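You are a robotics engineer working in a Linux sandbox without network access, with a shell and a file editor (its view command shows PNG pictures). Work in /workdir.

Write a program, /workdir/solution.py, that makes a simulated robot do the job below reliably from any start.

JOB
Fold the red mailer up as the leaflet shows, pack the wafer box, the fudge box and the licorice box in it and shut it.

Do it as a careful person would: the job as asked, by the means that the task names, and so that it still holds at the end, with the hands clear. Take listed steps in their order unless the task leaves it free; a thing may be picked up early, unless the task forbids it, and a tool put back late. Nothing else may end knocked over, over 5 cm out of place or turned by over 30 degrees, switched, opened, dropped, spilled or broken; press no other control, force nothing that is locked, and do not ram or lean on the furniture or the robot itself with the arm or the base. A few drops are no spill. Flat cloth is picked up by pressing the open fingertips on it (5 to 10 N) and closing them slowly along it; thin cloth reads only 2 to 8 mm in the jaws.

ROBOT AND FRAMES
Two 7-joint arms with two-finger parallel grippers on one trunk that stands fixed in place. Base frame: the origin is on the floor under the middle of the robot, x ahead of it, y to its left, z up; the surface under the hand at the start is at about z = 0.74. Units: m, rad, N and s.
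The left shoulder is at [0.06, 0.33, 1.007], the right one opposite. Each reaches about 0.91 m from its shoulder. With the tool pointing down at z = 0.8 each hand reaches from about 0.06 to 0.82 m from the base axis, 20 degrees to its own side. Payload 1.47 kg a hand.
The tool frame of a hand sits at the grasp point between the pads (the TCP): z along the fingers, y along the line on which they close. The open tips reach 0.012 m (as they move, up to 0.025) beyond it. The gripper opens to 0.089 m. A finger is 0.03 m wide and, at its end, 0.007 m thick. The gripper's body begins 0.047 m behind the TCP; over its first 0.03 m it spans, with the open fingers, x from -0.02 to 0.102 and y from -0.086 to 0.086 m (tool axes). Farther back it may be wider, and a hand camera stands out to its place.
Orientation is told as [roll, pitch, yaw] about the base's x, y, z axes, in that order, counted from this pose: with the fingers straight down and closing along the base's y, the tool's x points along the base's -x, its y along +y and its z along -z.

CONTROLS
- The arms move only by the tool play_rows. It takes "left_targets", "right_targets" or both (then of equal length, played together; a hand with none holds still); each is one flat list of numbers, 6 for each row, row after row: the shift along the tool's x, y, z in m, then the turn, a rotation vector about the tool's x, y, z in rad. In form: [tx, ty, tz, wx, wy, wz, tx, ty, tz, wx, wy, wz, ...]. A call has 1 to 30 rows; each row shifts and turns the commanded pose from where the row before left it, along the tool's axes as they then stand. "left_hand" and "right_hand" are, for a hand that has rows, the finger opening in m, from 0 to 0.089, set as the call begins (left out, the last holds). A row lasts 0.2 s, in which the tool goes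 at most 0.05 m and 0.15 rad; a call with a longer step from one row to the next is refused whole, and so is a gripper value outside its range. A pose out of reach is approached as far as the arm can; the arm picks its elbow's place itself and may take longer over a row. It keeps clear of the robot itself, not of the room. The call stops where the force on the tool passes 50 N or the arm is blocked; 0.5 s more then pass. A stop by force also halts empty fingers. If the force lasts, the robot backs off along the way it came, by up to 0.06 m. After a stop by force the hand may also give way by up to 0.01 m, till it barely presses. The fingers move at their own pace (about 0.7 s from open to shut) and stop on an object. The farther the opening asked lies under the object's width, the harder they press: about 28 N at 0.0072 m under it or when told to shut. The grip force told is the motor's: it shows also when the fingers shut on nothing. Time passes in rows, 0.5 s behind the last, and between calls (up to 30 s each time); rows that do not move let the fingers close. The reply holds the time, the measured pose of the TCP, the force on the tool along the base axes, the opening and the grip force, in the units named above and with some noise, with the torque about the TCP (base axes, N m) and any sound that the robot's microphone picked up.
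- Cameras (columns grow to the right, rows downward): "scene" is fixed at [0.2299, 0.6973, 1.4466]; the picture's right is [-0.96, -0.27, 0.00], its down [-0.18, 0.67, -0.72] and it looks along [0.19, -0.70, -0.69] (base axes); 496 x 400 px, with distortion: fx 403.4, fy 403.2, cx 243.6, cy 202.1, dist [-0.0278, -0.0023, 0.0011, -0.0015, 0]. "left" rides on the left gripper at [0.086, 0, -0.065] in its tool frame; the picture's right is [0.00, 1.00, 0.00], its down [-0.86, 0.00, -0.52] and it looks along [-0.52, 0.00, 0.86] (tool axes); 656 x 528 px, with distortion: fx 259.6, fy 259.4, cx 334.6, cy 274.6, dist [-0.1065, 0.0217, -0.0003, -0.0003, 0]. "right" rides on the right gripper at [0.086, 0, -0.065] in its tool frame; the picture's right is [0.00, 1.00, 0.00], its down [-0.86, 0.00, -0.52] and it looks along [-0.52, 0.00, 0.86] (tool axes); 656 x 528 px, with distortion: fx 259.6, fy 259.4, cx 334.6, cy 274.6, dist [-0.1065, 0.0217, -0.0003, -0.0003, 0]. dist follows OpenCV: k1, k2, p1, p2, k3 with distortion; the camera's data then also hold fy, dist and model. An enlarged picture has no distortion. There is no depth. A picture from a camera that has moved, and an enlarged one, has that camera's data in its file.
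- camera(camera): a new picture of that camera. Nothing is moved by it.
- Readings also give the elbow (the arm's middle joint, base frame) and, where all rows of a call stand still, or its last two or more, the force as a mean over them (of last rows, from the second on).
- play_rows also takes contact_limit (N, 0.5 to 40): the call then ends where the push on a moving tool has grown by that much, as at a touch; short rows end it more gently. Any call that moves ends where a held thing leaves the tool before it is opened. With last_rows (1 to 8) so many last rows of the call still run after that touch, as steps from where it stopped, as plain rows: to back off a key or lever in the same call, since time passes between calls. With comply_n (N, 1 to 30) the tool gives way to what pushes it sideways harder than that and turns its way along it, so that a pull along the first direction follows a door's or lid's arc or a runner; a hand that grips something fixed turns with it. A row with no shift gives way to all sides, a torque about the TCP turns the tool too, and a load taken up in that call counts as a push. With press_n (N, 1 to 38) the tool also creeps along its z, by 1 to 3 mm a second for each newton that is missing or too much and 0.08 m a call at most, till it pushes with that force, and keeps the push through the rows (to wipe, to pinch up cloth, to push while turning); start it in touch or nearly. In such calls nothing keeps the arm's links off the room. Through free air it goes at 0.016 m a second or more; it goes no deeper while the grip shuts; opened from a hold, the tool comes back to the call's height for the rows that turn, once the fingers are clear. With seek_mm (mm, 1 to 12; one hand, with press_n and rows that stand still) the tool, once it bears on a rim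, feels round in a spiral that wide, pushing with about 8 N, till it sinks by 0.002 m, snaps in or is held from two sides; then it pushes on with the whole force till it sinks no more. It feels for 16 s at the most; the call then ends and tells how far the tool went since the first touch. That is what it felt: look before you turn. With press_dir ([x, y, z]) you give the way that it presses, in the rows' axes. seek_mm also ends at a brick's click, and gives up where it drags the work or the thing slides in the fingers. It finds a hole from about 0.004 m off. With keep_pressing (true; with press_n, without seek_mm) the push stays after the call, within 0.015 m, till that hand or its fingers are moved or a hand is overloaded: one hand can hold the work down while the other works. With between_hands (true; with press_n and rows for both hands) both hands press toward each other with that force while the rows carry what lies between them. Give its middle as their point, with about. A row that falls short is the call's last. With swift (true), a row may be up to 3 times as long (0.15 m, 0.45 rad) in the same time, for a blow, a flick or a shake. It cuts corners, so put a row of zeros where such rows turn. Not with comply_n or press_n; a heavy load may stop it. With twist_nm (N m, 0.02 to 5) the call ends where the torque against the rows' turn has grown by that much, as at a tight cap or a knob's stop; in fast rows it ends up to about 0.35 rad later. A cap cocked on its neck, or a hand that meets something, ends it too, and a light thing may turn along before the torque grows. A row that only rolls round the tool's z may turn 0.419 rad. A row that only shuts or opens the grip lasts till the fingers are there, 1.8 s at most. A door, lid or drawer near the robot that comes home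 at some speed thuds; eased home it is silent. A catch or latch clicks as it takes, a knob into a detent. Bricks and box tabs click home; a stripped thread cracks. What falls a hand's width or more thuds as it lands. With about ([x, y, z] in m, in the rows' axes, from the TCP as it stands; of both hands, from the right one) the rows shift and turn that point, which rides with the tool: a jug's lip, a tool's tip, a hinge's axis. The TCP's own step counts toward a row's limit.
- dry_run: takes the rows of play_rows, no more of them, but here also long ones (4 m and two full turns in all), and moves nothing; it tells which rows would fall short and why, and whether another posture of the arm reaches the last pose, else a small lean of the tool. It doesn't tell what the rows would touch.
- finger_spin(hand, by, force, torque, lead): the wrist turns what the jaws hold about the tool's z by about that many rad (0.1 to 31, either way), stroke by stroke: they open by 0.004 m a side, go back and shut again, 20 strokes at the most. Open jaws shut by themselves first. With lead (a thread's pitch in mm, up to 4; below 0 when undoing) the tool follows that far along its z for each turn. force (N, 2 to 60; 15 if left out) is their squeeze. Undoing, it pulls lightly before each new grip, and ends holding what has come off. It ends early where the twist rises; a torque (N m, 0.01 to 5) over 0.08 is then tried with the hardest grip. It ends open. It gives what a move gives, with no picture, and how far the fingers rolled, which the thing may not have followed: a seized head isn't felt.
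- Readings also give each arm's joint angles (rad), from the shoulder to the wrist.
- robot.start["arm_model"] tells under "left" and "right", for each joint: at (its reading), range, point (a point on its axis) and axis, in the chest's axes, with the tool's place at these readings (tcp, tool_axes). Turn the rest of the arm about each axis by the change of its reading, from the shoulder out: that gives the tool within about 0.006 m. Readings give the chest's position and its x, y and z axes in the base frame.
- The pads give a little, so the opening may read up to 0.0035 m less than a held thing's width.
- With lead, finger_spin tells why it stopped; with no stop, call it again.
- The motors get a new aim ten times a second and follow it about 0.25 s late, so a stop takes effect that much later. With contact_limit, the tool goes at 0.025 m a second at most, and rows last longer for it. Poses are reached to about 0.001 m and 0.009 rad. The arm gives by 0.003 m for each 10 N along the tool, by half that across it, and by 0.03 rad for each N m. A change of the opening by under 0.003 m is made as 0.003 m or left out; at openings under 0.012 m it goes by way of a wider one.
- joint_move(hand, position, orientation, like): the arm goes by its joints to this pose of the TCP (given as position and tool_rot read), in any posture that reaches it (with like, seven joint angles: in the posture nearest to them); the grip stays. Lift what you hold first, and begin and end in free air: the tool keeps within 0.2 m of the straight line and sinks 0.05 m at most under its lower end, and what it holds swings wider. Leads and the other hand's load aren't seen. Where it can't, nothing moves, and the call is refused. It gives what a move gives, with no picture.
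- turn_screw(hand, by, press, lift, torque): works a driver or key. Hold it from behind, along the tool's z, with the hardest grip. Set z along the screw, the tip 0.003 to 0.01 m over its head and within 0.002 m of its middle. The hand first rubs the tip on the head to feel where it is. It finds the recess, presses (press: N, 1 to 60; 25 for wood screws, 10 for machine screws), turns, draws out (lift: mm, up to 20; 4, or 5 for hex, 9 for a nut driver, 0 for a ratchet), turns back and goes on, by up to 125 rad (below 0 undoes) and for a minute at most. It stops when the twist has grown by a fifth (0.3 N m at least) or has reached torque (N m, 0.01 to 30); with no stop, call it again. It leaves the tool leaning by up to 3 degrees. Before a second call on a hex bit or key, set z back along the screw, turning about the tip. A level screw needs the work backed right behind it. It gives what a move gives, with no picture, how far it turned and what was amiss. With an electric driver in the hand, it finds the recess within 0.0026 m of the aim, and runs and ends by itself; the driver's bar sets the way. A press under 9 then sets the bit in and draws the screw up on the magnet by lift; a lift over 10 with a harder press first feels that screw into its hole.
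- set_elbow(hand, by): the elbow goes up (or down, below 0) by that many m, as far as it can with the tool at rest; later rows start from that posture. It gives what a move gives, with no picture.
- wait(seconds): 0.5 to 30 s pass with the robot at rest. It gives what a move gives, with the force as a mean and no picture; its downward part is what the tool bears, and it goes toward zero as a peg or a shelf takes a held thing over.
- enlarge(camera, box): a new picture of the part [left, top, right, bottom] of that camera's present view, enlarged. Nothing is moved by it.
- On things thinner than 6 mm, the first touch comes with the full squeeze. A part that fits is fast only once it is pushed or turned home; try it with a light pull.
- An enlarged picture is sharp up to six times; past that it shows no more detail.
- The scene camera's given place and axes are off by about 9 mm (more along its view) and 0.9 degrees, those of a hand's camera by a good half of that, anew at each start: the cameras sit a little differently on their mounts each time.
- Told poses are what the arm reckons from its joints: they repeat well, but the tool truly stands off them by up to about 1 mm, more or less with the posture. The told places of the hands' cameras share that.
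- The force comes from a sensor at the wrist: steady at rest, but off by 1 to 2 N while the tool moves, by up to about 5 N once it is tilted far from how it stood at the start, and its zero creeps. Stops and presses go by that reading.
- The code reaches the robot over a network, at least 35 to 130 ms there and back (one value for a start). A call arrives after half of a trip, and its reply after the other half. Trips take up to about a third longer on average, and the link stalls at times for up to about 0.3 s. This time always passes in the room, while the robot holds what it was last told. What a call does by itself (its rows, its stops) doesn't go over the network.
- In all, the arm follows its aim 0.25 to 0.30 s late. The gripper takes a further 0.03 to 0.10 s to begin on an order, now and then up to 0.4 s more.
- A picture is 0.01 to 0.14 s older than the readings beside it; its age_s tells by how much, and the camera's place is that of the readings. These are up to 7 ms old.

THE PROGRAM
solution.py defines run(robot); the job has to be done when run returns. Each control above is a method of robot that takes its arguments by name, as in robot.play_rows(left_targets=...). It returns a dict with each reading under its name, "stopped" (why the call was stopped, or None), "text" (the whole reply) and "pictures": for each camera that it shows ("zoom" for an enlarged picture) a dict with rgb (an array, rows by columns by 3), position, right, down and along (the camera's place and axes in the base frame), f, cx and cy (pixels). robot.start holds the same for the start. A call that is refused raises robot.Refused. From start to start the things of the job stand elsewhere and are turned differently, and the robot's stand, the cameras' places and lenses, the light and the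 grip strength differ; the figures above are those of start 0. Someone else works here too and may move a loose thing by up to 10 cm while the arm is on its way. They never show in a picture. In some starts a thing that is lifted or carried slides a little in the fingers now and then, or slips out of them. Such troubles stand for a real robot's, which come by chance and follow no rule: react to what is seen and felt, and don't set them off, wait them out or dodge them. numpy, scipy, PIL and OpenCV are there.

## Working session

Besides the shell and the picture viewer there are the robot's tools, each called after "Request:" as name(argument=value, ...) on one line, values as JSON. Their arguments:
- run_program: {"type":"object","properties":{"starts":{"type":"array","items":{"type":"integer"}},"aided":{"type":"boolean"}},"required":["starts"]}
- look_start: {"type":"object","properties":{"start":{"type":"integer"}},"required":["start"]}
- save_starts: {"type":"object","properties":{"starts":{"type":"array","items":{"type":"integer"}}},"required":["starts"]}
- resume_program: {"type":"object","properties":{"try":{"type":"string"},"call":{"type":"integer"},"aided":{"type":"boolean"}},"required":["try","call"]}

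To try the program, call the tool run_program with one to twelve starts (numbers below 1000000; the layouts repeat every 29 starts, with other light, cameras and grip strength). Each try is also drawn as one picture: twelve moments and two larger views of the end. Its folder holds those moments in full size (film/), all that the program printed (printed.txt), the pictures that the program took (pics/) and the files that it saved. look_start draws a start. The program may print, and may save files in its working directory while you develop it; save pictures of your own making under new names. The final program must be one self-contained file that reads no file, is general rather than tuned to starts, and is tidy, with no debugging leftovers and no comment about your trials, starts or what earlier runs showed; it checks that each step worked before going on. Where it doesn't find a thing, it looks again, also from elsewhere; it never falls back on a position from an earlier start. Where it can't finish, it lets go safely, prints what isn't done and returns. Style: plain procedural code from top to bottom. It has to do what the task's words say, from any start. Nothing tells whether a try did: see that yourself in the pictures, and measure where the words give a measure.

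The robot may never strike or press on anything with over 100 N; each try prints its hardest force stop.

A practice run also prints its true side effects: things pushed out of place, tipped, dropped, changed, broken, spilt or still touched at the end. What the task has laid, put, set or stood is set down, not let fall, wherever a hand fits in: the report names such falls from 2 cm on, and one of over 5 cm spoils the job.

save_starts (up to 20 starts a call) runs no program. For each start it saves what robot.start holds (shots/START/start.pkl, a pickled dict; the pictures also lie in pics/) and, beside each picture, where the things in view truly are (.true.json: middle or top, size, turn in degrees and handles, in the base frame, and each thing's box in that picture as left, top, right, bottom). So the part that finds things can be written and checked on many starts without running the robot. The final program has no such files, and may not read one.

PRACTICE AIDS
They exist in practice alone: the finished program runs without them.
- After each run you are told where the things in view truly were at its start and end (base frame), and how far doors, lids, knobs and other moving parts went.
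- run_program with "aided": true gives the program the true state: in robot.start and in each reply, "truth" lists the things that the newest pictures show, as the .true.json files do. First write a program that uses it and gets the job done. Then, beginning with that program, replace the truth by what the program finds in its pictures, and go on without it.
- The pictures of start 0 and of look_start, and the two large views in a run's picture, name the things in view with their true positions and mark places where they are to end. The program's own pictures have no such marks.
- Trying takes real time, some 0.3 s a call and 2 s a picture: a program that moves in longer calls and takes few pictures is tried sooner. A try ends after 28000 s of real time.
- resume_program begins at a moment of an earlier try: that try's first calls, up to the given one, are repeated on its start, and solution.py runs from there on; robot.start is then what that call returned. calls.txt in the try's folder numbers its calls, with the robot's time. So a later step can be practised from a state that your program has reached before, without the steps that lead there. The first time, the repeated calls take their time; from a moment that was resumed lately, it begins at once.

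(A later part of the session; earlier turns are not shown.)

```bash
cd /workdir && cat src/c_steps.py
```

```text
# ---------------------------------------------------------------- sliding the mailer

def room(place, x_low, x_high, reach):
    """How far the mailer at `place` stays inside its limits and off the boxes and the board round them."""
    gaps = [place[0] - x_low, x_high - place[0]]
    for box in S['boxes'].values():
        u, v, _ = turn(z=-place[2]) @ [box[0] - place[0], box[1] - place[1], 0]
        for low, high in (((-53, -230), (53, 0)), ((-15, -reach), (15, 0)), ((-114, -137), (214, 0))):
            gaps.append(np.hypot(*(np.clip((u, v), low, high) - (u, v))) - 80)
    return min(gaps)


def slide_to(best, x_low, x_high, reach=230):
    """Slide the mailer, under the left hand's spread fingers, to a free place near best = (x, y, yaw)."""
    x_high = max(x_high, x_low + 20)
    places = [np.array([x, y, yaw]) for x in np.linspace(x_low + 10, x_high - 10, 7) for y in range(140, 300, 10) for yaw in range(-15, 11, 5)]
    goal = min(places, key=lambda place: np.linalg.norm((place - best) / (40, 40, 10)) + max(0, 9 - room(place, x_low, x_high, reach)))

    def way():
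        """The fingers slip a little, and turn the mailer only while it slides, so a turn makes a detour."""
        miss = goal - S['place']
        miss = miss / max(1, np.hypot(*miss[:2]) / 110, abs(miss[2]) / 30)
        shift = turn(z=-S['place'][2]) @ [miss[0], miss[1], 0] * (1.1 + 5 / max(5, np.hypot(*miss[:2])))
        detour = np.clip(2.5 * abs(miss[2]) - np.hypot(*miss[:2]) / 3, 0, 50)
        return [np.array([shift[0], shift[1], 1.1 * miss[2]]) * part + [0, detour * sin(180 * part), 0] for part in np.linspace(0, 1, 7)[1:]]
    for tries in range(8):
        miss = goal - S['place']
        if np.hypot(*miss[:2]) < 25 and abs(miss[2]) < 5 + tries / 2 and room(S['place'], x_low, x_high, reach) > -2 * tries:
            return
        on_table = S['place'][0] - 190 * sin(S['place'][2]) > S['table'][0] + 55
        pin(LEFT, 0, 190 if on_table else 60, aim(90), spread=74, newtons=20, then=way())
        start, places = shifted(LEFT), way()
        move(LEFT, [carried(place, start) for place in places], step=7, press_n=20)
        note('slid', LEFT)
        S['place'] = S['place'] + 0.88 * turn(z=S['place'][2]) @ places[-1]
        rise(LEFT)
        look(LEFT)
    raise RuntimeError('the mailer would not slide to the working place')


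# ---------------------------------------------------------------- folding

def peel(hand, edge, facing, radius, push, start, top):
    """Lift a panel off the table by its free edge: push against the edge and go up round the crease.

    `edge` is the point in the flat blank, `facing` the edge's direction, `radius` its distance from the
    crease and `start` the crease's present angle. True if the edge still bears on the finger at `top`.
    """
    outward, back, rotation = turn(z=facing)[:, 0], turn(z=90 * round(facing / 90))[:, 0], turn(z=facing) @ aim(0, -2)
    at = lambda out, z, a=0: tip_at(*[*edge, z + radius * sin(a)] + out * outward - radius * (1 - cos(a)) * back, rotation, edge=1)
    start = np.clip(start, 0, top - 10)
    move(hand, [at(8, 40), at(6, 8)])
    touch(hand, at(6, -6), 2)
    floor = tip_now(hand, 1)[2] - min(8, radius * sin(start))
    move(hand, [at(6, floor + 0.8, start)])
    if touch(hand, at(-10, floor + 0.8, start), 3, step=1):
        out = (to_mailer(measured(hand))[0] - at(0, 0, start)[0]) @ outward + 0.5
        move(hand, [at(out + 0.5, floor + 0.8, start), at(out, floor - 2, start)])
        arc = [to_world(at(out, floor - 2, start + (top - start) * part ** 1.3)) for part in np.linspace(0, 1, top // 2 - 1)]
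        for rows in (arc[:1] * 13 + arc[:17], arc[17:]):
            if rows:
                play(hand, rows, press_n=push, press_dir=[float(x) for x in rotation.T @ -outward])
                S['target'][hand] = rows[-1]
            if force(hand) @ outward < 1.2:
                break
        note('peel out %.1f floor %.1f' % (out, floor), hand)
        S['target'][hand] = measured(hand)
    return force(hand) @ outward > 1.2


def lift_edge(hand, edge, facing, radius, push, crease, top):
    """Peel a panel till it stays off the table, then once more with the fingers well under its edge."""
    outward = turn(z=facing)[:, 0]
    for _ in range(8):
        start = S['fold'][crease]
        ajar = radius * sin(start) > 4.5
        if peel(hand, edge, facing, radius, push, start, top if ajar else 34) and ajar:
            return
        move(hand, [shifted(hand, *20 * outward), raised(shifted(hand, *35 * outward), 90)], slack=40)
        S['target'][hand] = measured(hand)
        look(hand, crease)
    raise RuntimeError(f'the {crease} panel did not come off the table')


def fold_front_wall():
    pin(LEFT, 15, -20, aim(180, 10, 35), newtons=28, brace=-10)
    over = [edge_at(180, 51.5 + 48 * cos(a) + 1.5 * sin(a), 68, 1.5 + 48 * sin(a) - 1.5 * cos(a), (a - 90) / 2)
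            for a in range(90, 154, 7)]
    approach(RIGHT, [edge_at(180, 120, 20, z, -2) for z in (40, 0)] + over)
    lift_edge(RIGHT, (-114, -20), 180, 62.5, 13, 'front', 54)
    move(RIGHT, [shifted(RIGHT, du=20, dz=4)], step=5, slack=40)
    note('front up', RIGHT)
    keep_up(LEFT)
    S['target'][RIGHT] = measured(RIGHT)
    move(RIGHT, over)
    note('front over', RIGHT)
    wait(15)
    move(RIGHT, over[::-1] + [edge_at(180, 72, 68, 52, 0), edge_at(180, 82, 68, 120, 0)])
    S['fold']['front'] = 87
    look(RIGHT, 'front')
    withdraw(RIGHT)
    withdraw(LEFT)


def start_back_wall():
    """Raise the back wall by the rear edge of a lid wing; farther out, the lid's crease would give first."""
    at = lambda a, under, lean: tip_at(53 + 144 * cos(a), 115, 144 * sin(a) - under, aim(19, 0, lean), edge=1)
    up = [at(42, 8, 0), at(52, 9, 5), at(62, 10, 12), at(74, 12, 15), at(86, 12, 15)]
    pin(RIGHT, 0, 45, aim(0, -8, -20))
    approach(LEFT, [at(0, -40, 0), at(0, 0, 0)] + up)
    lift_edge(LEFT, (195.7, 115), 19, 144, 9, 'back', 34)
    move(LEFT, up, step=10, slack=40)
    note('back up', LEFT)
    wait(3)
    move(LEFT, [shifted(LEFT, du=15, dv=50), shifted(LEFT, du=15, dv=110, dz=40)], slack=40)
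    S['target'][LEFT] = measured(LEFT)
    look(LEFT, 'back')
    withdraw(RIGHT)


def fold_back_wall():
    """Swing the half raised lid over by its end, then press the back wall well past upright."""
    def by_end(a):
        radius = 219 - np.interp(a, [90, 140], [0, 25])
        return edge_at(0, 51.5 + radius * cos(a), -45, radius * sin(a) - np.interp(a, [90, 140], [20, 0]), np.interp(a, [40, 80], [-10, -1]))
    on_lid = lambda r, a: edge_at(0, 51.5 + r * cos(a) + 1.5 * sin(a), -45, 1.5 + r * sin(a) - 1.5 * cos(a), 22)
    over = [on_lid(190, 135), on_lid(140, 134), on_lid(75, 138), on_lid(75, 149)]
    pin(RIGHT, 0, -195, aim(90, 0, -10), spread=50)
    swing = [by_end(a) for a in np.linspace(S['fold']['back'] - 9, 135, 14)]
    approach(LEFT, swing + over)
    move(LEFT, swing, step=12)
    note('back 135', LEFT)
    move(LEFT, over, step=12)
    note('back over', LEFT)
    wait(15)
    move(LEFT, [on_lid(80, 130), on_lid(190, 125), on_lid(260, 120)], step=20)
    S['fold']['back'] = 87
    withdraw(LEFT)
    withdraw(RIGHT)


def pin_floor(hand):
    pin(hand, 0, 48 * SIDE[hand], aim(8 * SIDE[hand], -6, 8 * SIDE[hand]))


def fold_ear(hand, end):
    """Take the wall (end: 1 back, -1 front) between the fingers from the side, so that one folds its ear in."""
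    sg = SIDE[hand]

    def at(inward, v, width, dz=0):
        rotation = aim(90 * sg, 0, sg * np.interp(v, [90, 122], [62, 56])) @ turn(z=10 * sg if end > 0 else 0)
        return tip_at(end * (53.5 - inward + width / 2), sg * v, 38 + dz, rotation, width, 1)
    push = [at(10, 120, 46), at(26, 108, 46), at(33, 90, 46), at(33, 83, 46)]
    approach(hand, [at(-25, 165, 46, 25), at(-25, 122, 46)] + push + [at(10.5, 64, 10)], grip=46)
    move(hand, [at(-25, 122, 46)])
    move(hand, push, step=8)
    for width, v in ((33, 72), (25, 66), (17, 64), (10, 64)):
        move(hand, [at(width + 0.5, v, width)] * 2, grip=width)
    wait(3)
    note('ear', hand)
    move(hand, [at(26, 72, 32), at(32, 85, 32), at(32, 110, 32), at(32, 165, 32, 25), at(32, 200, 32, 60)], step=12, grip=32)


def raise_side(hand):
    """Peel the side flap up by its tab, which creases the inner wall, then swing the outer wall up."""
    sg = SIDE[hand]
    at = lambda v, z, lean, u=0: edge_at(90 * sg, v, -sg * u, z, lean)
    under = [at(200, 49, 2), at(184, 48, 2), at(166, 44, 2), at(186, 42, 30, -8), at(184, 40, 60, -8)]
    up = [at(93.4 + 102 * cos(a), 1.5 + 102 * sin(a), 62, -16) for a in range(30, 106, 15)]
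    away = [at(100, 135, 62, -16), at(215, 150, 62, -16), at(240, 200, 25, -16)]
    approach(hand, [at(233, 40, -2), at(233, 0, -2)] + under + up + away)
    lift_edge(hand, (0, 227 * sg), 90 * sg, 64, 14, f'{hand} inner', 40)
    move(hand, under, step=8, slack=40)
    move(hand, up, step=14, slack=40)
    note('side up', hand)
    wait(3)
    move(hand, away, slack=40)
    S['target'][hand] = measured(hand)
    look(hand)


def roll_side(hand):
    """Take the raised side between the fingers, fold its inner wall down and press the tab home."""
    sg = SIDE[hand]

    def at(v, z, width):
        rotation = aim(180, -np.interp(z, [35, 56], [38, 42]))
        return tip_at(np.interp(z, [35, 56], [17, 5]), sg * (v + width / 2), z, rotation, width)
    stages = [(54, [(185, 90), (100, 104), (66, 104), (52, 92), (48, 76), (48, 56)]), (44, [(52, 42)]),
              (30, [(66, 34)]), (18, [(78, 31)] * 2), (9, [(85.5, 30)] * 4)]
    approach(hand, [at(190, 150, 54)] + [at(v, z, width) for width, way in stages for v, z in way], grip=54)
    for width, way in stages:
        move(hand, [at(v, z, width) for v, z in way], step=10, grip=width)
    clicked = 0
    for z in range(24, -16, -2):
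        move(hand, [at(85.5, z, 9)], slack=45)
        clicked += clicked > 0 or 'click' in S['reading']['text']
        if clicked > 3 or force(hand)[2] > 42:
            break
    note('rolled z%d %s' % (z, clicked), hand)


def release_side(hand):
    S['target'][hand] = measured(hand)
    set_grip(hand, 24)
    move(hand, [shifted(hand, du=-40, dz=70)], slack=40)
    withdraw(hand)


def pin_rim(hand):
    sg = SIDE[hand]
    pin(hand, -22, 103.4 * sg, aim(-90 * sg, 0, 15 * sg), spread=34, z=60, newtons=24)


def fold_wing(hand):
    """Take the upright lid between the fingers from the side, so that one folds its wing in."""
    sg = SIDE[hand]
    at = lambda inward, v, width, dz=0: tip_at(52.5 - inward + width / 2, sg * v, 132 + dz, aim(90 * sg, 0, 64 * sg), width, 1)
    push = [at(10, 118, 50), at(30, 102, 50), at(37, 82, 50), at(37, 75, 50)]
    approach(hand, [at(-25, 175, 50, 25), at(-25, 120, 50)] + push + [at(10.5, 56, 10)], grip=50)
    move(hand, [at(-25, 160, 50), at(-25, 120, 50)])
    move(hand, push, step=8)
    for width, v in ((35, 64), (25, 58), (17, 56), (10, 56)):
        move(hand, [at(width + 0.5, v, width)] * 2, grip=width)
    wait(3)
    note('wing', hand)
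    move(hand, [at(26, 64, 32), at(32, 77, 32), at(32, 102, 32), at(32, 170, 32, 25), at(32, 200, 32, 40)], step=12, grip=32)


def fold_tuck():
    """Take the tuck flap from the side and roll it a little past square; it has to keep some spring to hold the lid."""
    at = lambda a, v: tip_at(52 - 34 * sin(a), v, 164.6 + 34 * cos(a), turn(y=-a) @ aim(-90, 0, 73), 10)
    roll = [at(a, 54) for a in np.linspace(0, 106, 8)]
    approach(LEFT, [at(0, 130)] + roll + [at(50, 130)], grip=40)
    move(LEFT, roll[:1], step=15)
    set_grip(LEFT, 6)
    move(LEFT, roll)
    note('tuck', LEFT)
    move(LEFT, [at(75, 54), at(52, 54)])
    set_grip(LEFT, 30)
    move(LEFT, [at(52, 130), at(52, 170)])
    note('tuck rest', LEFT)


def shut_lid(hand):
    """Lead the lid down with its corner between the fingers, one holding the tuck flap in, then press it home."""
    sg = SIDE[hand]

    def inset(lid, lean, width):
        along, normal = np.array([sin(lid), -cos(lid)]), np.array([cos(lid), sin(lid)])
        flap = np.array([cos(lid + 116), sin(lid + 116)])
        return (1.5 + flap @ (width * np.array([cos(lean), sin(lean)]) - 1.5 * normal)) / (flap @ along)

    def at(lid, lean, width, back=None, dz=0):
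        back = inset(lid, lean, width) if back is None else back
        u = 51.5 - (100 - back) * sin(lid) + 1.5 * cos(lid) - width / 2 * cos(lean)
        z = 64.6 + (100 - back) * cos(lid) + 1.5 * sin(lid) - width / 2 * sin(lean)
        return tip_at(u, 15 * sg, z + dz, aim(-90 * sg, -lean), width)
    lead = [at(lid, max(0, lid - 32), 42) for lid in (0, 10, 20, 32, 45, 55, 60, 64, 68)]
    enter = [at(70, 18, 42, inset(68, 36, 42)), at(72, 0, 42, inset(68, 36, 42))]
    lower = [at(74, 0, 58, 36), at(76, 0, 58, 34), at(78, 0, 58, 32), at(84, 0, 58, 30)]
    approach(hand, [at(-3, 0, 48, dz=90)] + lead + enter + lower, grip=48)
    move(hand, [at(-3, 0, 48, dz=60)])
    move(hand, [at(-3, 0, 48, dz=20), at(-2, 0, 48)], step=8)
    move(hand, lead + enter, step=6, grip=42)
    note('entered', hand)
    move(hand, lower, step=6, grip=58)
    for lid in range(88, 100, 2):
        move(hand, [at(lid, 0, 58, 28)])
        if force(hand)[2] > 10:
            break
    note('pressed', hand)
    wait(10)
    move(hand, [shifted(hand, dz=80)])


# ---------------------------------------------------------------- packing

BOXES = {'licorice': dict(size=(60, 40, 18), spot=(8, -29, 3), yaw=0),
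         'fudge': dict(size=(70, 44, 20), spot=(8, 29, 3), yaw=0),
         'wafer': dict(size=(95, 44, 18), spot=(0, 0, 25), yaw=90)}


def pack(name):
    box = BOXES[name]
    _, width, height = box['size']
    x, y, z, yaw = S['boxes'][name]

    def over(dz, side):
        pose = tip_at(0, 0, z + height / 2 - 10 + dz, aim(0, -18), width)
        return to_mailer(carried((x, y, yaw + side), pose))
    side = max((0, 180), key=lambda side: best_posture(RIGHT, [to_world(over(dz, side)) for dz in (110, 0)])[1])
    rise(RIGHT, 150)
    swing_to(RIGHT, [over(110, side), over(0, side)])
    look(RIGHT)
    x, y, z, yaw = S['boxes'][name]
    move(RIGHT, [over(40, side)], grip=width + 22)
    move(RIGHT, [over(0, side)], step=8)
    set_grip(RIGHT, width - 3, 6)
    move(RIGHT, [over(110, side)])
    note('picked ' + name, RIGHT)
    u, v, floor = box['spot']
    rotation = turn(0, -18 if box['yaw'] else 0) @ turn(z=box['yaw']) @ aim(0, -18)
    at = lambda du, dv, z: tip_at(u + du, v + dv, z, rotation, width)
    low = floor + height - 10
    way = [at(-35, -230 - v, 125), at(-35, 0, 120), at(-12, 0, 88), at(0, 0, 60), at(0, 0, low + 12)]
    swing_to(RIGHT, way)
    move(RIGHT, way[1:2])
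    move(RIGHT, way[2:], step=12)
    touch(RIGHT, at(0, 0, low - 4), 2, step=1)
    note('down ' + name, RIGHT)
    move(RIGHT, [shifted(RIGHT, dz=1)] * 3, grip=width + 6)
    move(RIGHT, way[3:0:-1], step=15)
    look(RIGHT)
    move(RIGHT, way[:1])


# ---------------------------------------------------------------- the job

def begin(robot):
    start = robot.start
    S.update(robot=robot, reading=start, arm_model=start['arm_model'], chest=np.array(start['chest position']) * 1000 - TABLE,
             fold={name: 0.0 for name in PANELS}, place=np.zeros(3))
    S['target'] = {hand: measured(hand) for hand in SIDE}


def fold_ears():
    for hand in (RIGHT, LEFT):
        pin_floor(OTHER[hand])
        fold_ear(hand, 1)
        fold_ear(hand, -1)
        look(hand)
        withdraw(hand)
        if hand == RIGHT:
            withdraw(LEFT)


def fold_sides():
    raise_side(LEFT)
    withdraw(RIGHT)
    pin_floor(LEFT)
    raise_side(RIGHT)
    roll_side(RIGHT)
    move(RIGHT, [shifted(RIGHT, dz=5)] * 3, grip=3, slack=45)
    withdraw(LEFT)
    roll_side(LEFT)
    release_side(LEFT)
    release_side(RIGHT)


def close_mailer():
    pin_rim(LEFT)
    fold_wing(RIGHT)
    withdraw(RIGHT)
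    withdraw(LEFT)
    pin_rim(RIGHT)
    fold_tuck()
    fold_wing(LEFT)
    shut_lid(LEFT)
    withdraw(LEFT)
    withdraw(RIGHT)
    look(LEFT)


def fold_walls():
    near, far = S['table']
    slide_to((490, 170, 0), near + 130, min(far - 285, 560))
    fold_front_wall()
    slide_to((490, 170, 0), near + 60, min(far - 285, 510), reach=267 if far > 760 else 230)
    start_back_wall()
    fold_back_wall()
    slide_to((500, 170, 0), max(near + 60, 455), min(far - 175, 530), reach=267)
```

```bash
cd /workdir && cat src/b_model.py src/b_vision.py src/dev.py e1.py
```

```text
# ---------------------------------------------------------------- the mailer's shape

def panels():
    """name: (parent, point on the crease, crease direction, outline in the flat blank)."""
    whole = lambda half: half + [(u, -v) for u, v in half[::-1]]
    table = {'floor': (None, (0, 0), (0, 1), whole([(-51.5, 93.4), (51.5, 93.4)])),
             'front': ('floor', (-51.5, 0), (0, 1), whole([(-51.5, 89.9), (-114, 89.9)])),
             'back': ('floor', (51.5, 0), (0, -1), whole([(51.5, 89.9), (114.6, 89.9)])),
             'lid': ('back', (114.6, 0), (0, -1), whole([(114.6, 82.1), (214.5, 82.1)])),
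             'tuck': ('lid', (214.5, 0), (0, -1), whole([(214.5, 77), (254, 77), (265, 71), (270.5, 59)]))}
    ear = [(55, 89.9), (55, 134), (58, 137), (96, 137), (110.5, 112), (112, 89.9)]
    for hand, sg in SIDE.items():
        for name, parent, crease, outline in (
                ('back ear', 'back', 89.9, ear),
                ('front ear', 'front', 89.9, [(-u, v) for u, v in ear]),
                ('wing', 'lid', 82.1, [(115.5, 82.1), (122.5, 100), (138, 120), (160.5, 136), (188.5, 136), (207, 82.1)]),
                ('outer', 'floor', 93.4, [(-53, 93.4), (53, 93.4), (53, 156.4), (-53, 156.4)]),
                ('top', f'{hand} outer', 156.4, [(-48.8, 156.4), (48.8, 156.4), (48.8, 163.2), (-48.8, 163.2)]),
                ('inner', f'{hand} top', 163.2, [(-48.8, 163.2), (48.8, 163.2), (45.5, 223.8), (-45.5, 223.8)])):
            table[f'{hand} {name}'] = parent, (0, sg * crease), (sg, 0), [(u, sg * v) for u, v in outline]
    return table


def rim_points(outline):
    """Every 5 mm round a panel: the point on both faces, one a little farther on, and the panel's middle."""
    corners, points = np.array(outline, float), []
    for start, end in zip(corners, np.roll(corners, -1, 0)):
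        length = np.linalg.norm(end - start)
        for distance in np.arange(2.5, length - 1, 5):
            here, ahead = (start + (end - start) * d / length for d in (distance, distance + 1))
            points += [[*here, -1.5], [*here, 1.5], [*ahead, 0], [*corners.mean(0), 0]]
    return np.array(points)


PANELS = panels()
CORNERS = {name: np.array([[u, v, z] for u, v in panel[3] for z in (-1.5, 1.5)]) for name, panel in PANELS.items()}
RIM = {name: rim_points(panel[3]) for name, panel in PANELS.items()}


def panel_frames(fold):
    frames = {None: (np.eye(3), np.array([0, 0, 1.5]))}
    for name, (parent, point, axis, _) in PANELS.items():
        rotation, origin = frames[parent]
        bend, point = turn(*fold[name] * np.array(axis)), np.array([*point, 0])
        frames[name] = rotation @ bend, origin + rotation @ (point - bend @ point)
    return frames


def panel_outlines(fold):
    frames = panel_frames(fold)
    return {name: np.array(PANELS[name][3]) @ frames[name][0][:, :2].T + frames[name][1] for name in PANELS}


# ---------------------------------------------------------------- pictures

def prepare(camera, picture):
    """An undistorted picture with its camera, and which of its pixels are red card and which are wood."""
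    lens = np.array([[picture['f'], 0, picture['cx']], [0, picture.get('fy', picture['f']), picture['cy']], [0, 0, 1]])
    rgb = cv2.undistort(np.ascontiguousarray(picture['rgb']), lens, np.array(picture.get('dist', np.zeros(5)), float))
    rgb = cv2.GaussianBlur(rgb.astype(np.float32), (0, 0), 0.8)
    red, green, blue = rgb.transpose(2, 0, 1)
    redness, yellowness = (red - green) / (red + green + 12), (green - blue) / (green + blue + 12)
    card = (redness > 0.29) & (yellowness < 0.22)
    wood = (redness > 0.03) & (redness < 0.25) & (yellowness > 0.1) & (red > 45)
    return dict(camera=camera, lens=lens, rgb=rgb, card=card, wood=wood, contrast=red - 1.6 * green,
                position=np.array(picture['position']) * 1000 - TABLE,
                axes=np.array([picture['right'], picture['down'], picture['along']]))


def take(camera):
    return prepare(camera, S['robot'].camera(camera=camera)['pictures'][camera])


def project(shot, points, mount=None):
    """Pixels of world points. `mount` is how the camera sits off its told place: shift and turn."""
    mount = S['mount'][shot['camera']] if mount is None else mount
    seen = ((points - shot['position']) @ shot['axes'].T - mount[:3]) @ turn(*mount[3:])
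    return np.clip((seen / np.maximum(seen[..., 2:], 5)) @ shot['lens'][:2].T, -8000, 8000)


def pixel_values(image, pixels):
    flat = pixels.reshape(-1, 2)
    columns, rows = np.round(flat).astype(int).T
    inside = (columns >= 0) & (rows >= 0) & (columns < image.shape[1]) & (rows < image.shape[0])
    values = np.zeros((len(flat),) + image.shape[2:], image.dtype)
    values[inside] = image[rows[inside], columns[inside]]
    return values.reshape(pixels.shape[:-1] + image.shape[2:])


def on_panels(points, place, fold):
    """World positions of points that are given per panel, in the flat blank."""
    frames = panel_frames(fold)
    local = np.concatenate([part @ frames[name][0].T + frames[name][1] for name, part in points.items()])
    return local @ turn(z=place[2]).T + [place[0], place[1], 0]


def silhouette(shot, place, fold):
    mask = np.zeros(shot['card'].shape, np.uint8)
    corners = project(shot, on_panels(CORNERS, place, fold))
    for panel in np.split(corners, np.cumsum([len(part) for part in CORNERS.values()])[:-1]):
        cv2.fillConvexPoly(mask, cv2.convexHull((16 * panel).astype(np.int32)), 1, shift=4)
    return mask


def outline_matches(shot, place, fold, radius):
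    """Model points on the mailer's silhouette, with the picture's edge found across from each."""
    pixels = project(shot, on_panels(RIM, place, fold)).reshape(-1, 4, 2)
    along = pixels[:, 2] - (pixels[:, 0] + pixels[:, 1]) / 2
    normal = along[:, ::-1] * [1, -1] / np.maximum(np.linalg.norm(along, axis=1, keepdims=True), 1e-6)
    normal *= np.where(np.sum(normal * ((pixels[:, 0] + pixels[:, 1]) / 2 - pixels[:, 3]), 1) < 0, -1, 1)[:, None]
    face = (np.sum(normal * (pixels[:, 1] - pixels[:, 0]), 1) > 0).astype(int)
    point = pixels[np.arange(len(face)), face]
    mask = silhouette(shot, place, fold)
    free = pixel_values(mask, point + 1.5 * normal) + pixel_values(mask, point + 4 * normal) == 0
    index = np.flatnonzero(free & (np.linalg.norm(along, axis=1) > 0.05))
    if not len(index):
        return index, np.zeros((0, 2)), np.zeros((0, 2))
    point, normal = point[index], normal[index]
    steps = np.arange(-radius - 2, radius + 2.5, 0.5)
    line = (point[:, None] + steps[:, None] * normal[:, None]).astype(np.float32)
    profile = cv2.remap(shot['contrast'], line, None, cv2.INTER_LINEAR)
    fall = (profile[:, :-4] - profile[:, 4:]) * pixel_values(shot['card'], line[:, 2:-2] - 2.5 * normal[:, None])
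    fall = fall * pixel_values(shot['wood'], line[:, 2:-2] + 3 * normal[:, None])
    peak = np.argmax(fall[:, 2:-2] * (1 - 0.3 * np.abs(steps[4:-4]) / radius), 1) + 2
    near = peak[:, None] + np.arange(-2, 3)
    weight = np.maximum(np.take_along_axis(profile[:, :-4] - profile[:, 4:], near, 1), 1e-3) ** 2
    offset = np.sum(weight * steps[near + 2], 1) / weight.sum(1)
    good = fall[np.arange(len(peak)), peak] > 12
    return (4 * index + face[index])[good], normal[good], (point + offset[:, None] * normal)[good]


def refine(shots, place, fold, slack, cameras=(), radii=(14, 14, 8, 8, 5, 3, 3)):
    """Fit the place, the creases in `slack` (name: leeway) and the named cameras' mounts to the outline."""
    def unpack(x):
        mounts = dict(S['mount'], **dict(zip(cameras, x[3 + len(slack):].reshape(-1, 6))))
        return x[:3], dict(fold, **dict(zip(slack, x[3:]))), mounts

    def misses(x):
        place, fold, mounts = unpack(x)
        points = on_panels(RIM, place, fold)
        return np.concatenate([np.sum(normal * (project(shot, points[index], mounts[shot['camera']]) - edge), 1)
                               for shot, (index, normal, edge) in zip(shots, matches)])
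    prior = np.concatenate([place, [fold[name] for name in slack], np.zeros(6 * len(cameras))])
    spread = np.concatenate([[30, 30, 10], list(slack.values()), np.tile([8, 8, 10, 0.7, 0.7, 0.7], len(cameras))])
    x = np.concatenate([prior[:3 + len(slack)]] + [S['mount'][camera] for camera in cameras])
    for radius in radii:
        place, bent, S['mount'] = unpack(x)
        matches = [outline_matches(shot, place, bent, radius) for shot in shots]
        for _ in range(2):
            miss = misses(x)
            jacobian = np.stack([(misses(x + 0.05 * unit) - miss) / 0.05 for unit in np.eye(len(x))], 1)
            weight = 1 / (1 + (4 * miss / radius) ** 2) / 4
            information = jacobian.T @ (weight[:, None] * jacobian) + np.diag(spread ** -2.0)
            x = x - np.linalg.solve(information, jacobian.T @ (weight * miss) + (x - prior) / spread ** 2)
    place, bent, S['mount'] = unpack(x)
    return place, bent, misses(x), np.sqrt(np.diag(np.linalg.inv(information)))


# ================= DEV OVERLAY =================
import pickle, json, types, traceback
np.set_printoptions(precision=1, suppress=True, linewidth=200)
ARM={"left": {"at": [0.49777, -0.05655, 0.04625, 1.9724, 0.00297, 1.22592, -2.5981], "range": [[-3.05433, 3.05433], [-2.02458, 2.05949], [-3.05433, 3.05433], [-0.05236, 3.15905], [-3.05433, 3.05433], [-1.65806, 3.10669], [-3.05433, 3.05433]], "point": [[0.06, 0.33, 0.0], [0.06, 0.33, 0.0], [0.0454, 0.3379, 0.2925], [0.0903, 0.3108, 0.2955], [0.3886, 0.1305, 0.2526], [0.3886, 0.1305, 0.2526], [0.4536, 0.0912, 0.1556]], "axis": [[0.0, 0.0, -1.0], [0.4775, 0.8786, 0.0], [0.0497, -0.027, -0.9984], [0.5175, 0.8557, 0.0026], [-0.8057, 0.4863, 0.3382], [0.5167, 0.8562, -0.0001], [0.0002, 0.0, 1.0]], "tcp": [0.4536, 0.0912, 0.0058], "tool_axes": [[-1.0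, -0.0005, 0.0002], [-0.0005, 1.0, 0.0], [-0.0002, 0.0, -1.0]]}, "right": {"at": [-1.12277, -0.62116, 0.96325, 2.1478, 0.50475, 1.40639, 2.78991], "range": [[-3.05433, 3.05433], [-2.02458, 2.05949], [-3.05433, 3.05433], [-0.05236, 3.15905], [-3.05433, 3.05433], [-1.65806, 3.10669], [-3.05433, 3.05433]], "point": [[0.06, -0.33, 0.0], [0.06, -0.33, 0.0], [-0.0139, -0.1763, 0.2383], [0.0355, -0.1796, 0.2557], [0.3762, -0.2642, 0.266], [0.3762, -0.2642, 0.266], [0.4474, -0.2904, 0.1689]], "axis": [[0.0, 0.0, 1.0], [0.9013, 0.4332, 0.0], [-0.2521, 0.5245, 0.8132], [0.2253, 0.8491, -0.4778], [0.9262, -0.3388, -0.1652], [0.3434, 0.9392, -0.001], [-0.0018, -0.0004, -1.0]], "tcp": [0.4471, -0.2904, 0.0191], "tool_axes": [[-1.0, -0.0012, 0.0018], [-0.0012, 1.0, -0.0004], [-0.0018, -0.0004, -1.0]]}}
EDGE=[.19,.395,.335,.25,.24,.395,.395,.285,.39,.195,.38,.39,.285,.23,.39,.385,.30,.21,.295,.205,.245,.23,.285,.21,.295,.26,.375,.39,.40]
LAY=[[318, 139], [559, 110], [526, 63], [413, 24], [410, 77], [539, 146], [560, 141], [467, 112], [559, 191], [354, 171], [554, 108], [503, 151], [510, 27], [440, 136], [582, 86], [502, 178], [475, 156], [306, 197], [448, 173], [353, 152], [392, 153], [356, 216], [447, 102], [366, 168], [433, 155], [461, 172], [557, 37], [524, 153], [605, 130]]
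D={'log':[],'T':{},'pics':0,'seen':set()}
TN={'front wall':'front','back wall':'back','lid':'lid','tuck flap':'tuck'}
for _h in SIDE: TN.update({_h+' front ear':_h+' front ear',_h+' back ear':_h+' back ear',_h+' lid wing':_h+' wing',_h+' outer wall':_h+' outer',_h+' wall top':_h+' top',_h+' inner wall':_h+' inner'})
short=lambda k:''.join(w[0] for w in k.split()) if ' ' in k else k
def wrap_robot(robot):
    def make(n):
        def f(**k):
            r=getattr(robot,n)(**k)
            T={t['name'].replace('red mailer ',''):t for t in r.get('truth',[])}; D['T'].update(T); D['now']=T
            D['log'].append((n,k,{a:b for a,b in r.items() if a not in('pictures',)},{c:{a:b for a,b in p.items() if a!='rgb'} for c,p in r.get('pictures',{}).items()},D.get('tag')))
            for l in r['text'].split('\n'):
                if n in('camera','enlarge') or l.startswith(('stops so far','t: ','left_','right_','chest ','left joints allow','right joints allow','hardest press')) or 'left the tool' in l or 'as much as was asked' in l: continue
                print('  [%d] %s'%(len(D['log']),l[:170]))
            return r
        return f
    st=dict(robot.start)
    if 'left_position' not in st: st=robot.wait(seconds=0.5)
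    st.setdefault('arm_model',ARM)
    D['T'].update({t['name'].replace('red mailer ',''):t for t in st.get('truth',[])})
    return types.SimpleNamespace(start=st,Refused=robot.Refused,**{n:make(n) for n in('play_rows','joint_move','wait','camera','enlarge')})
def true_place(T=None):
    T=T or D['T']; m=T['red mailer']; c=np.array(m['centre'])*1000; a=wrap(m['yaw']+90); num=den=0
    for k,(u,v) in {'front wall':(-51.5,0),'back wall':(51.5,0),'left outer wall':(0,93.4),'right outer wall':(0,-93.4)}.items():
        if k in T:
            d=turn(z=-a)@(np.array(T[k]['pivot'])*1000-c)
            if np.hypot(d[0]-u,d[1]-v)<3: num+=u*d[1]-v*d[0]; den+=u*u+v*v
    return np.array([c[0],c[1],a+np.degrees(num/(den+12000))])
def true_fold(T=None): return {TN[k]:t['now'] for k,t in (T or D['T']).items() if k in TN and 'now' in t}
def true_boxes(): return {n:np.array([*(np.array(D['T'][n+' box']['centre'])*1000-TABLE),D['T'][n+' box']['yaw']]) for n in BOXES if n+' box' in D['T']}
def true_look(hand,*a,**k):
    import sys
    D['tag']=sys._getframe(1).f_code.co_name+':'+sys._getframe(2).f_code.co_name
    for c in D.get('cams',lambda h:[h])(hand): S['robot'].camera(camera=c)
    if 'red mailer' not in D['now']: S['robot'].camera(camera='scene')
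    D['tag']=None
    S['held at']={h:measured(h)[0] for h in SIDE}
    old=S['place']; S['place']=true_place(); S['fold'].update(true_fold()); S['boxes']=true_boxes()
    if np.hypot(*(S['place']-old)[:2])>6 or abs(S['place'][2]-old[2])>2.5: print('  moved',S['place']-old,'->',S['place'])
def note(tag,hand=None):
    if tag.split()[0] in D.get('mute',()): return
    F=true_fold(); last=D.setdefault('lastfold',{}); ch=' '.join('%s=%.0f'%(short(k),v) for k,v in F.items() if abs(v-last.get(k,0))>2.5); last.update({k:v for k,v in F.items() if abs(v-last.get(k,0))>2.5})
    d=true_place()-S['place']
    print('%d %s:'%(len(D['log']),tag),*(('F',force(hand).round(0),'w%.0f'%opening(hand)) if hand else ()),ch,d if np.abs(d).max()>2.5 else '')
def dev_run(robot,job):
    try:
        begin(wrap_robot(robot))
        if 'red mailer' in D['T']:
            S['place']=true_place(); k=int(np.argmin(np.linalg.norm(np.array(LAY)-S['place'][:2],axis=1))); S['table']=(EDGE[k]*1000,EDGE[k]*1000+450); S['boxes']=true_boxes(); S['fold'].update(true_fold())
        job()
    except Exception as e:
        print('FAILED',repr(e),[f.name+':%d'%f.lineno for f in traceback.extract_tb(e.__traceback__)][1:])
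    pickle.dump(D['log'],open('log.pkl','wb'))
look=true_look
D['cams']=lambda h:[h,OTHER[h],'scene']
def view(target,yaw,dist,tilt):
    R=turn(z=yaw)@aim(0,31.1-tilt)
    cam=np.array(target,float)-dist*R@np.array([-0.517,0,0.856])
    return cam-R@np.array([86,0,-65.]),R
def survey():
    c=to_world((np.array([60,0,0.]),np.eye(3)))[0]
    for h in (RIGHT,LEFT):
        withdraw(OTHER[h]); sg=SIDE[h]; D['tag']='survey'
        for yaw,d,tilt in ((20*sg,310,25),(-90*sg,330,25),(180,280,35),(90*sg,300,30)):
            p=view(c,yaw,d,tilt); q,m=best_posture(h,[p])
            if m>0.1: swing_to(h,[to_mailer(p)]); S['robot'].camera(camera=h)
            else: print('skip',h,yaw)
        D['tag']=None
def job():
    print(S['place'],S['table']); survey()
    fold_walls(); note('walls'); fold_ears(); note('ears'); fold_sides(); note('sides')
    for n in BOXES:
        pack(n); b=D['T'][n+' box']; print('  ',to_mailer((np.array(b['centre'])*1000-TABLE,np.eye(3)))[0],wrap(b['yaw']-S['place'][2],180),b['tilt'])
    withdraw(RIGHT); close_mailer(); note('end')
def run(robot): dev_run(robot,job)
```

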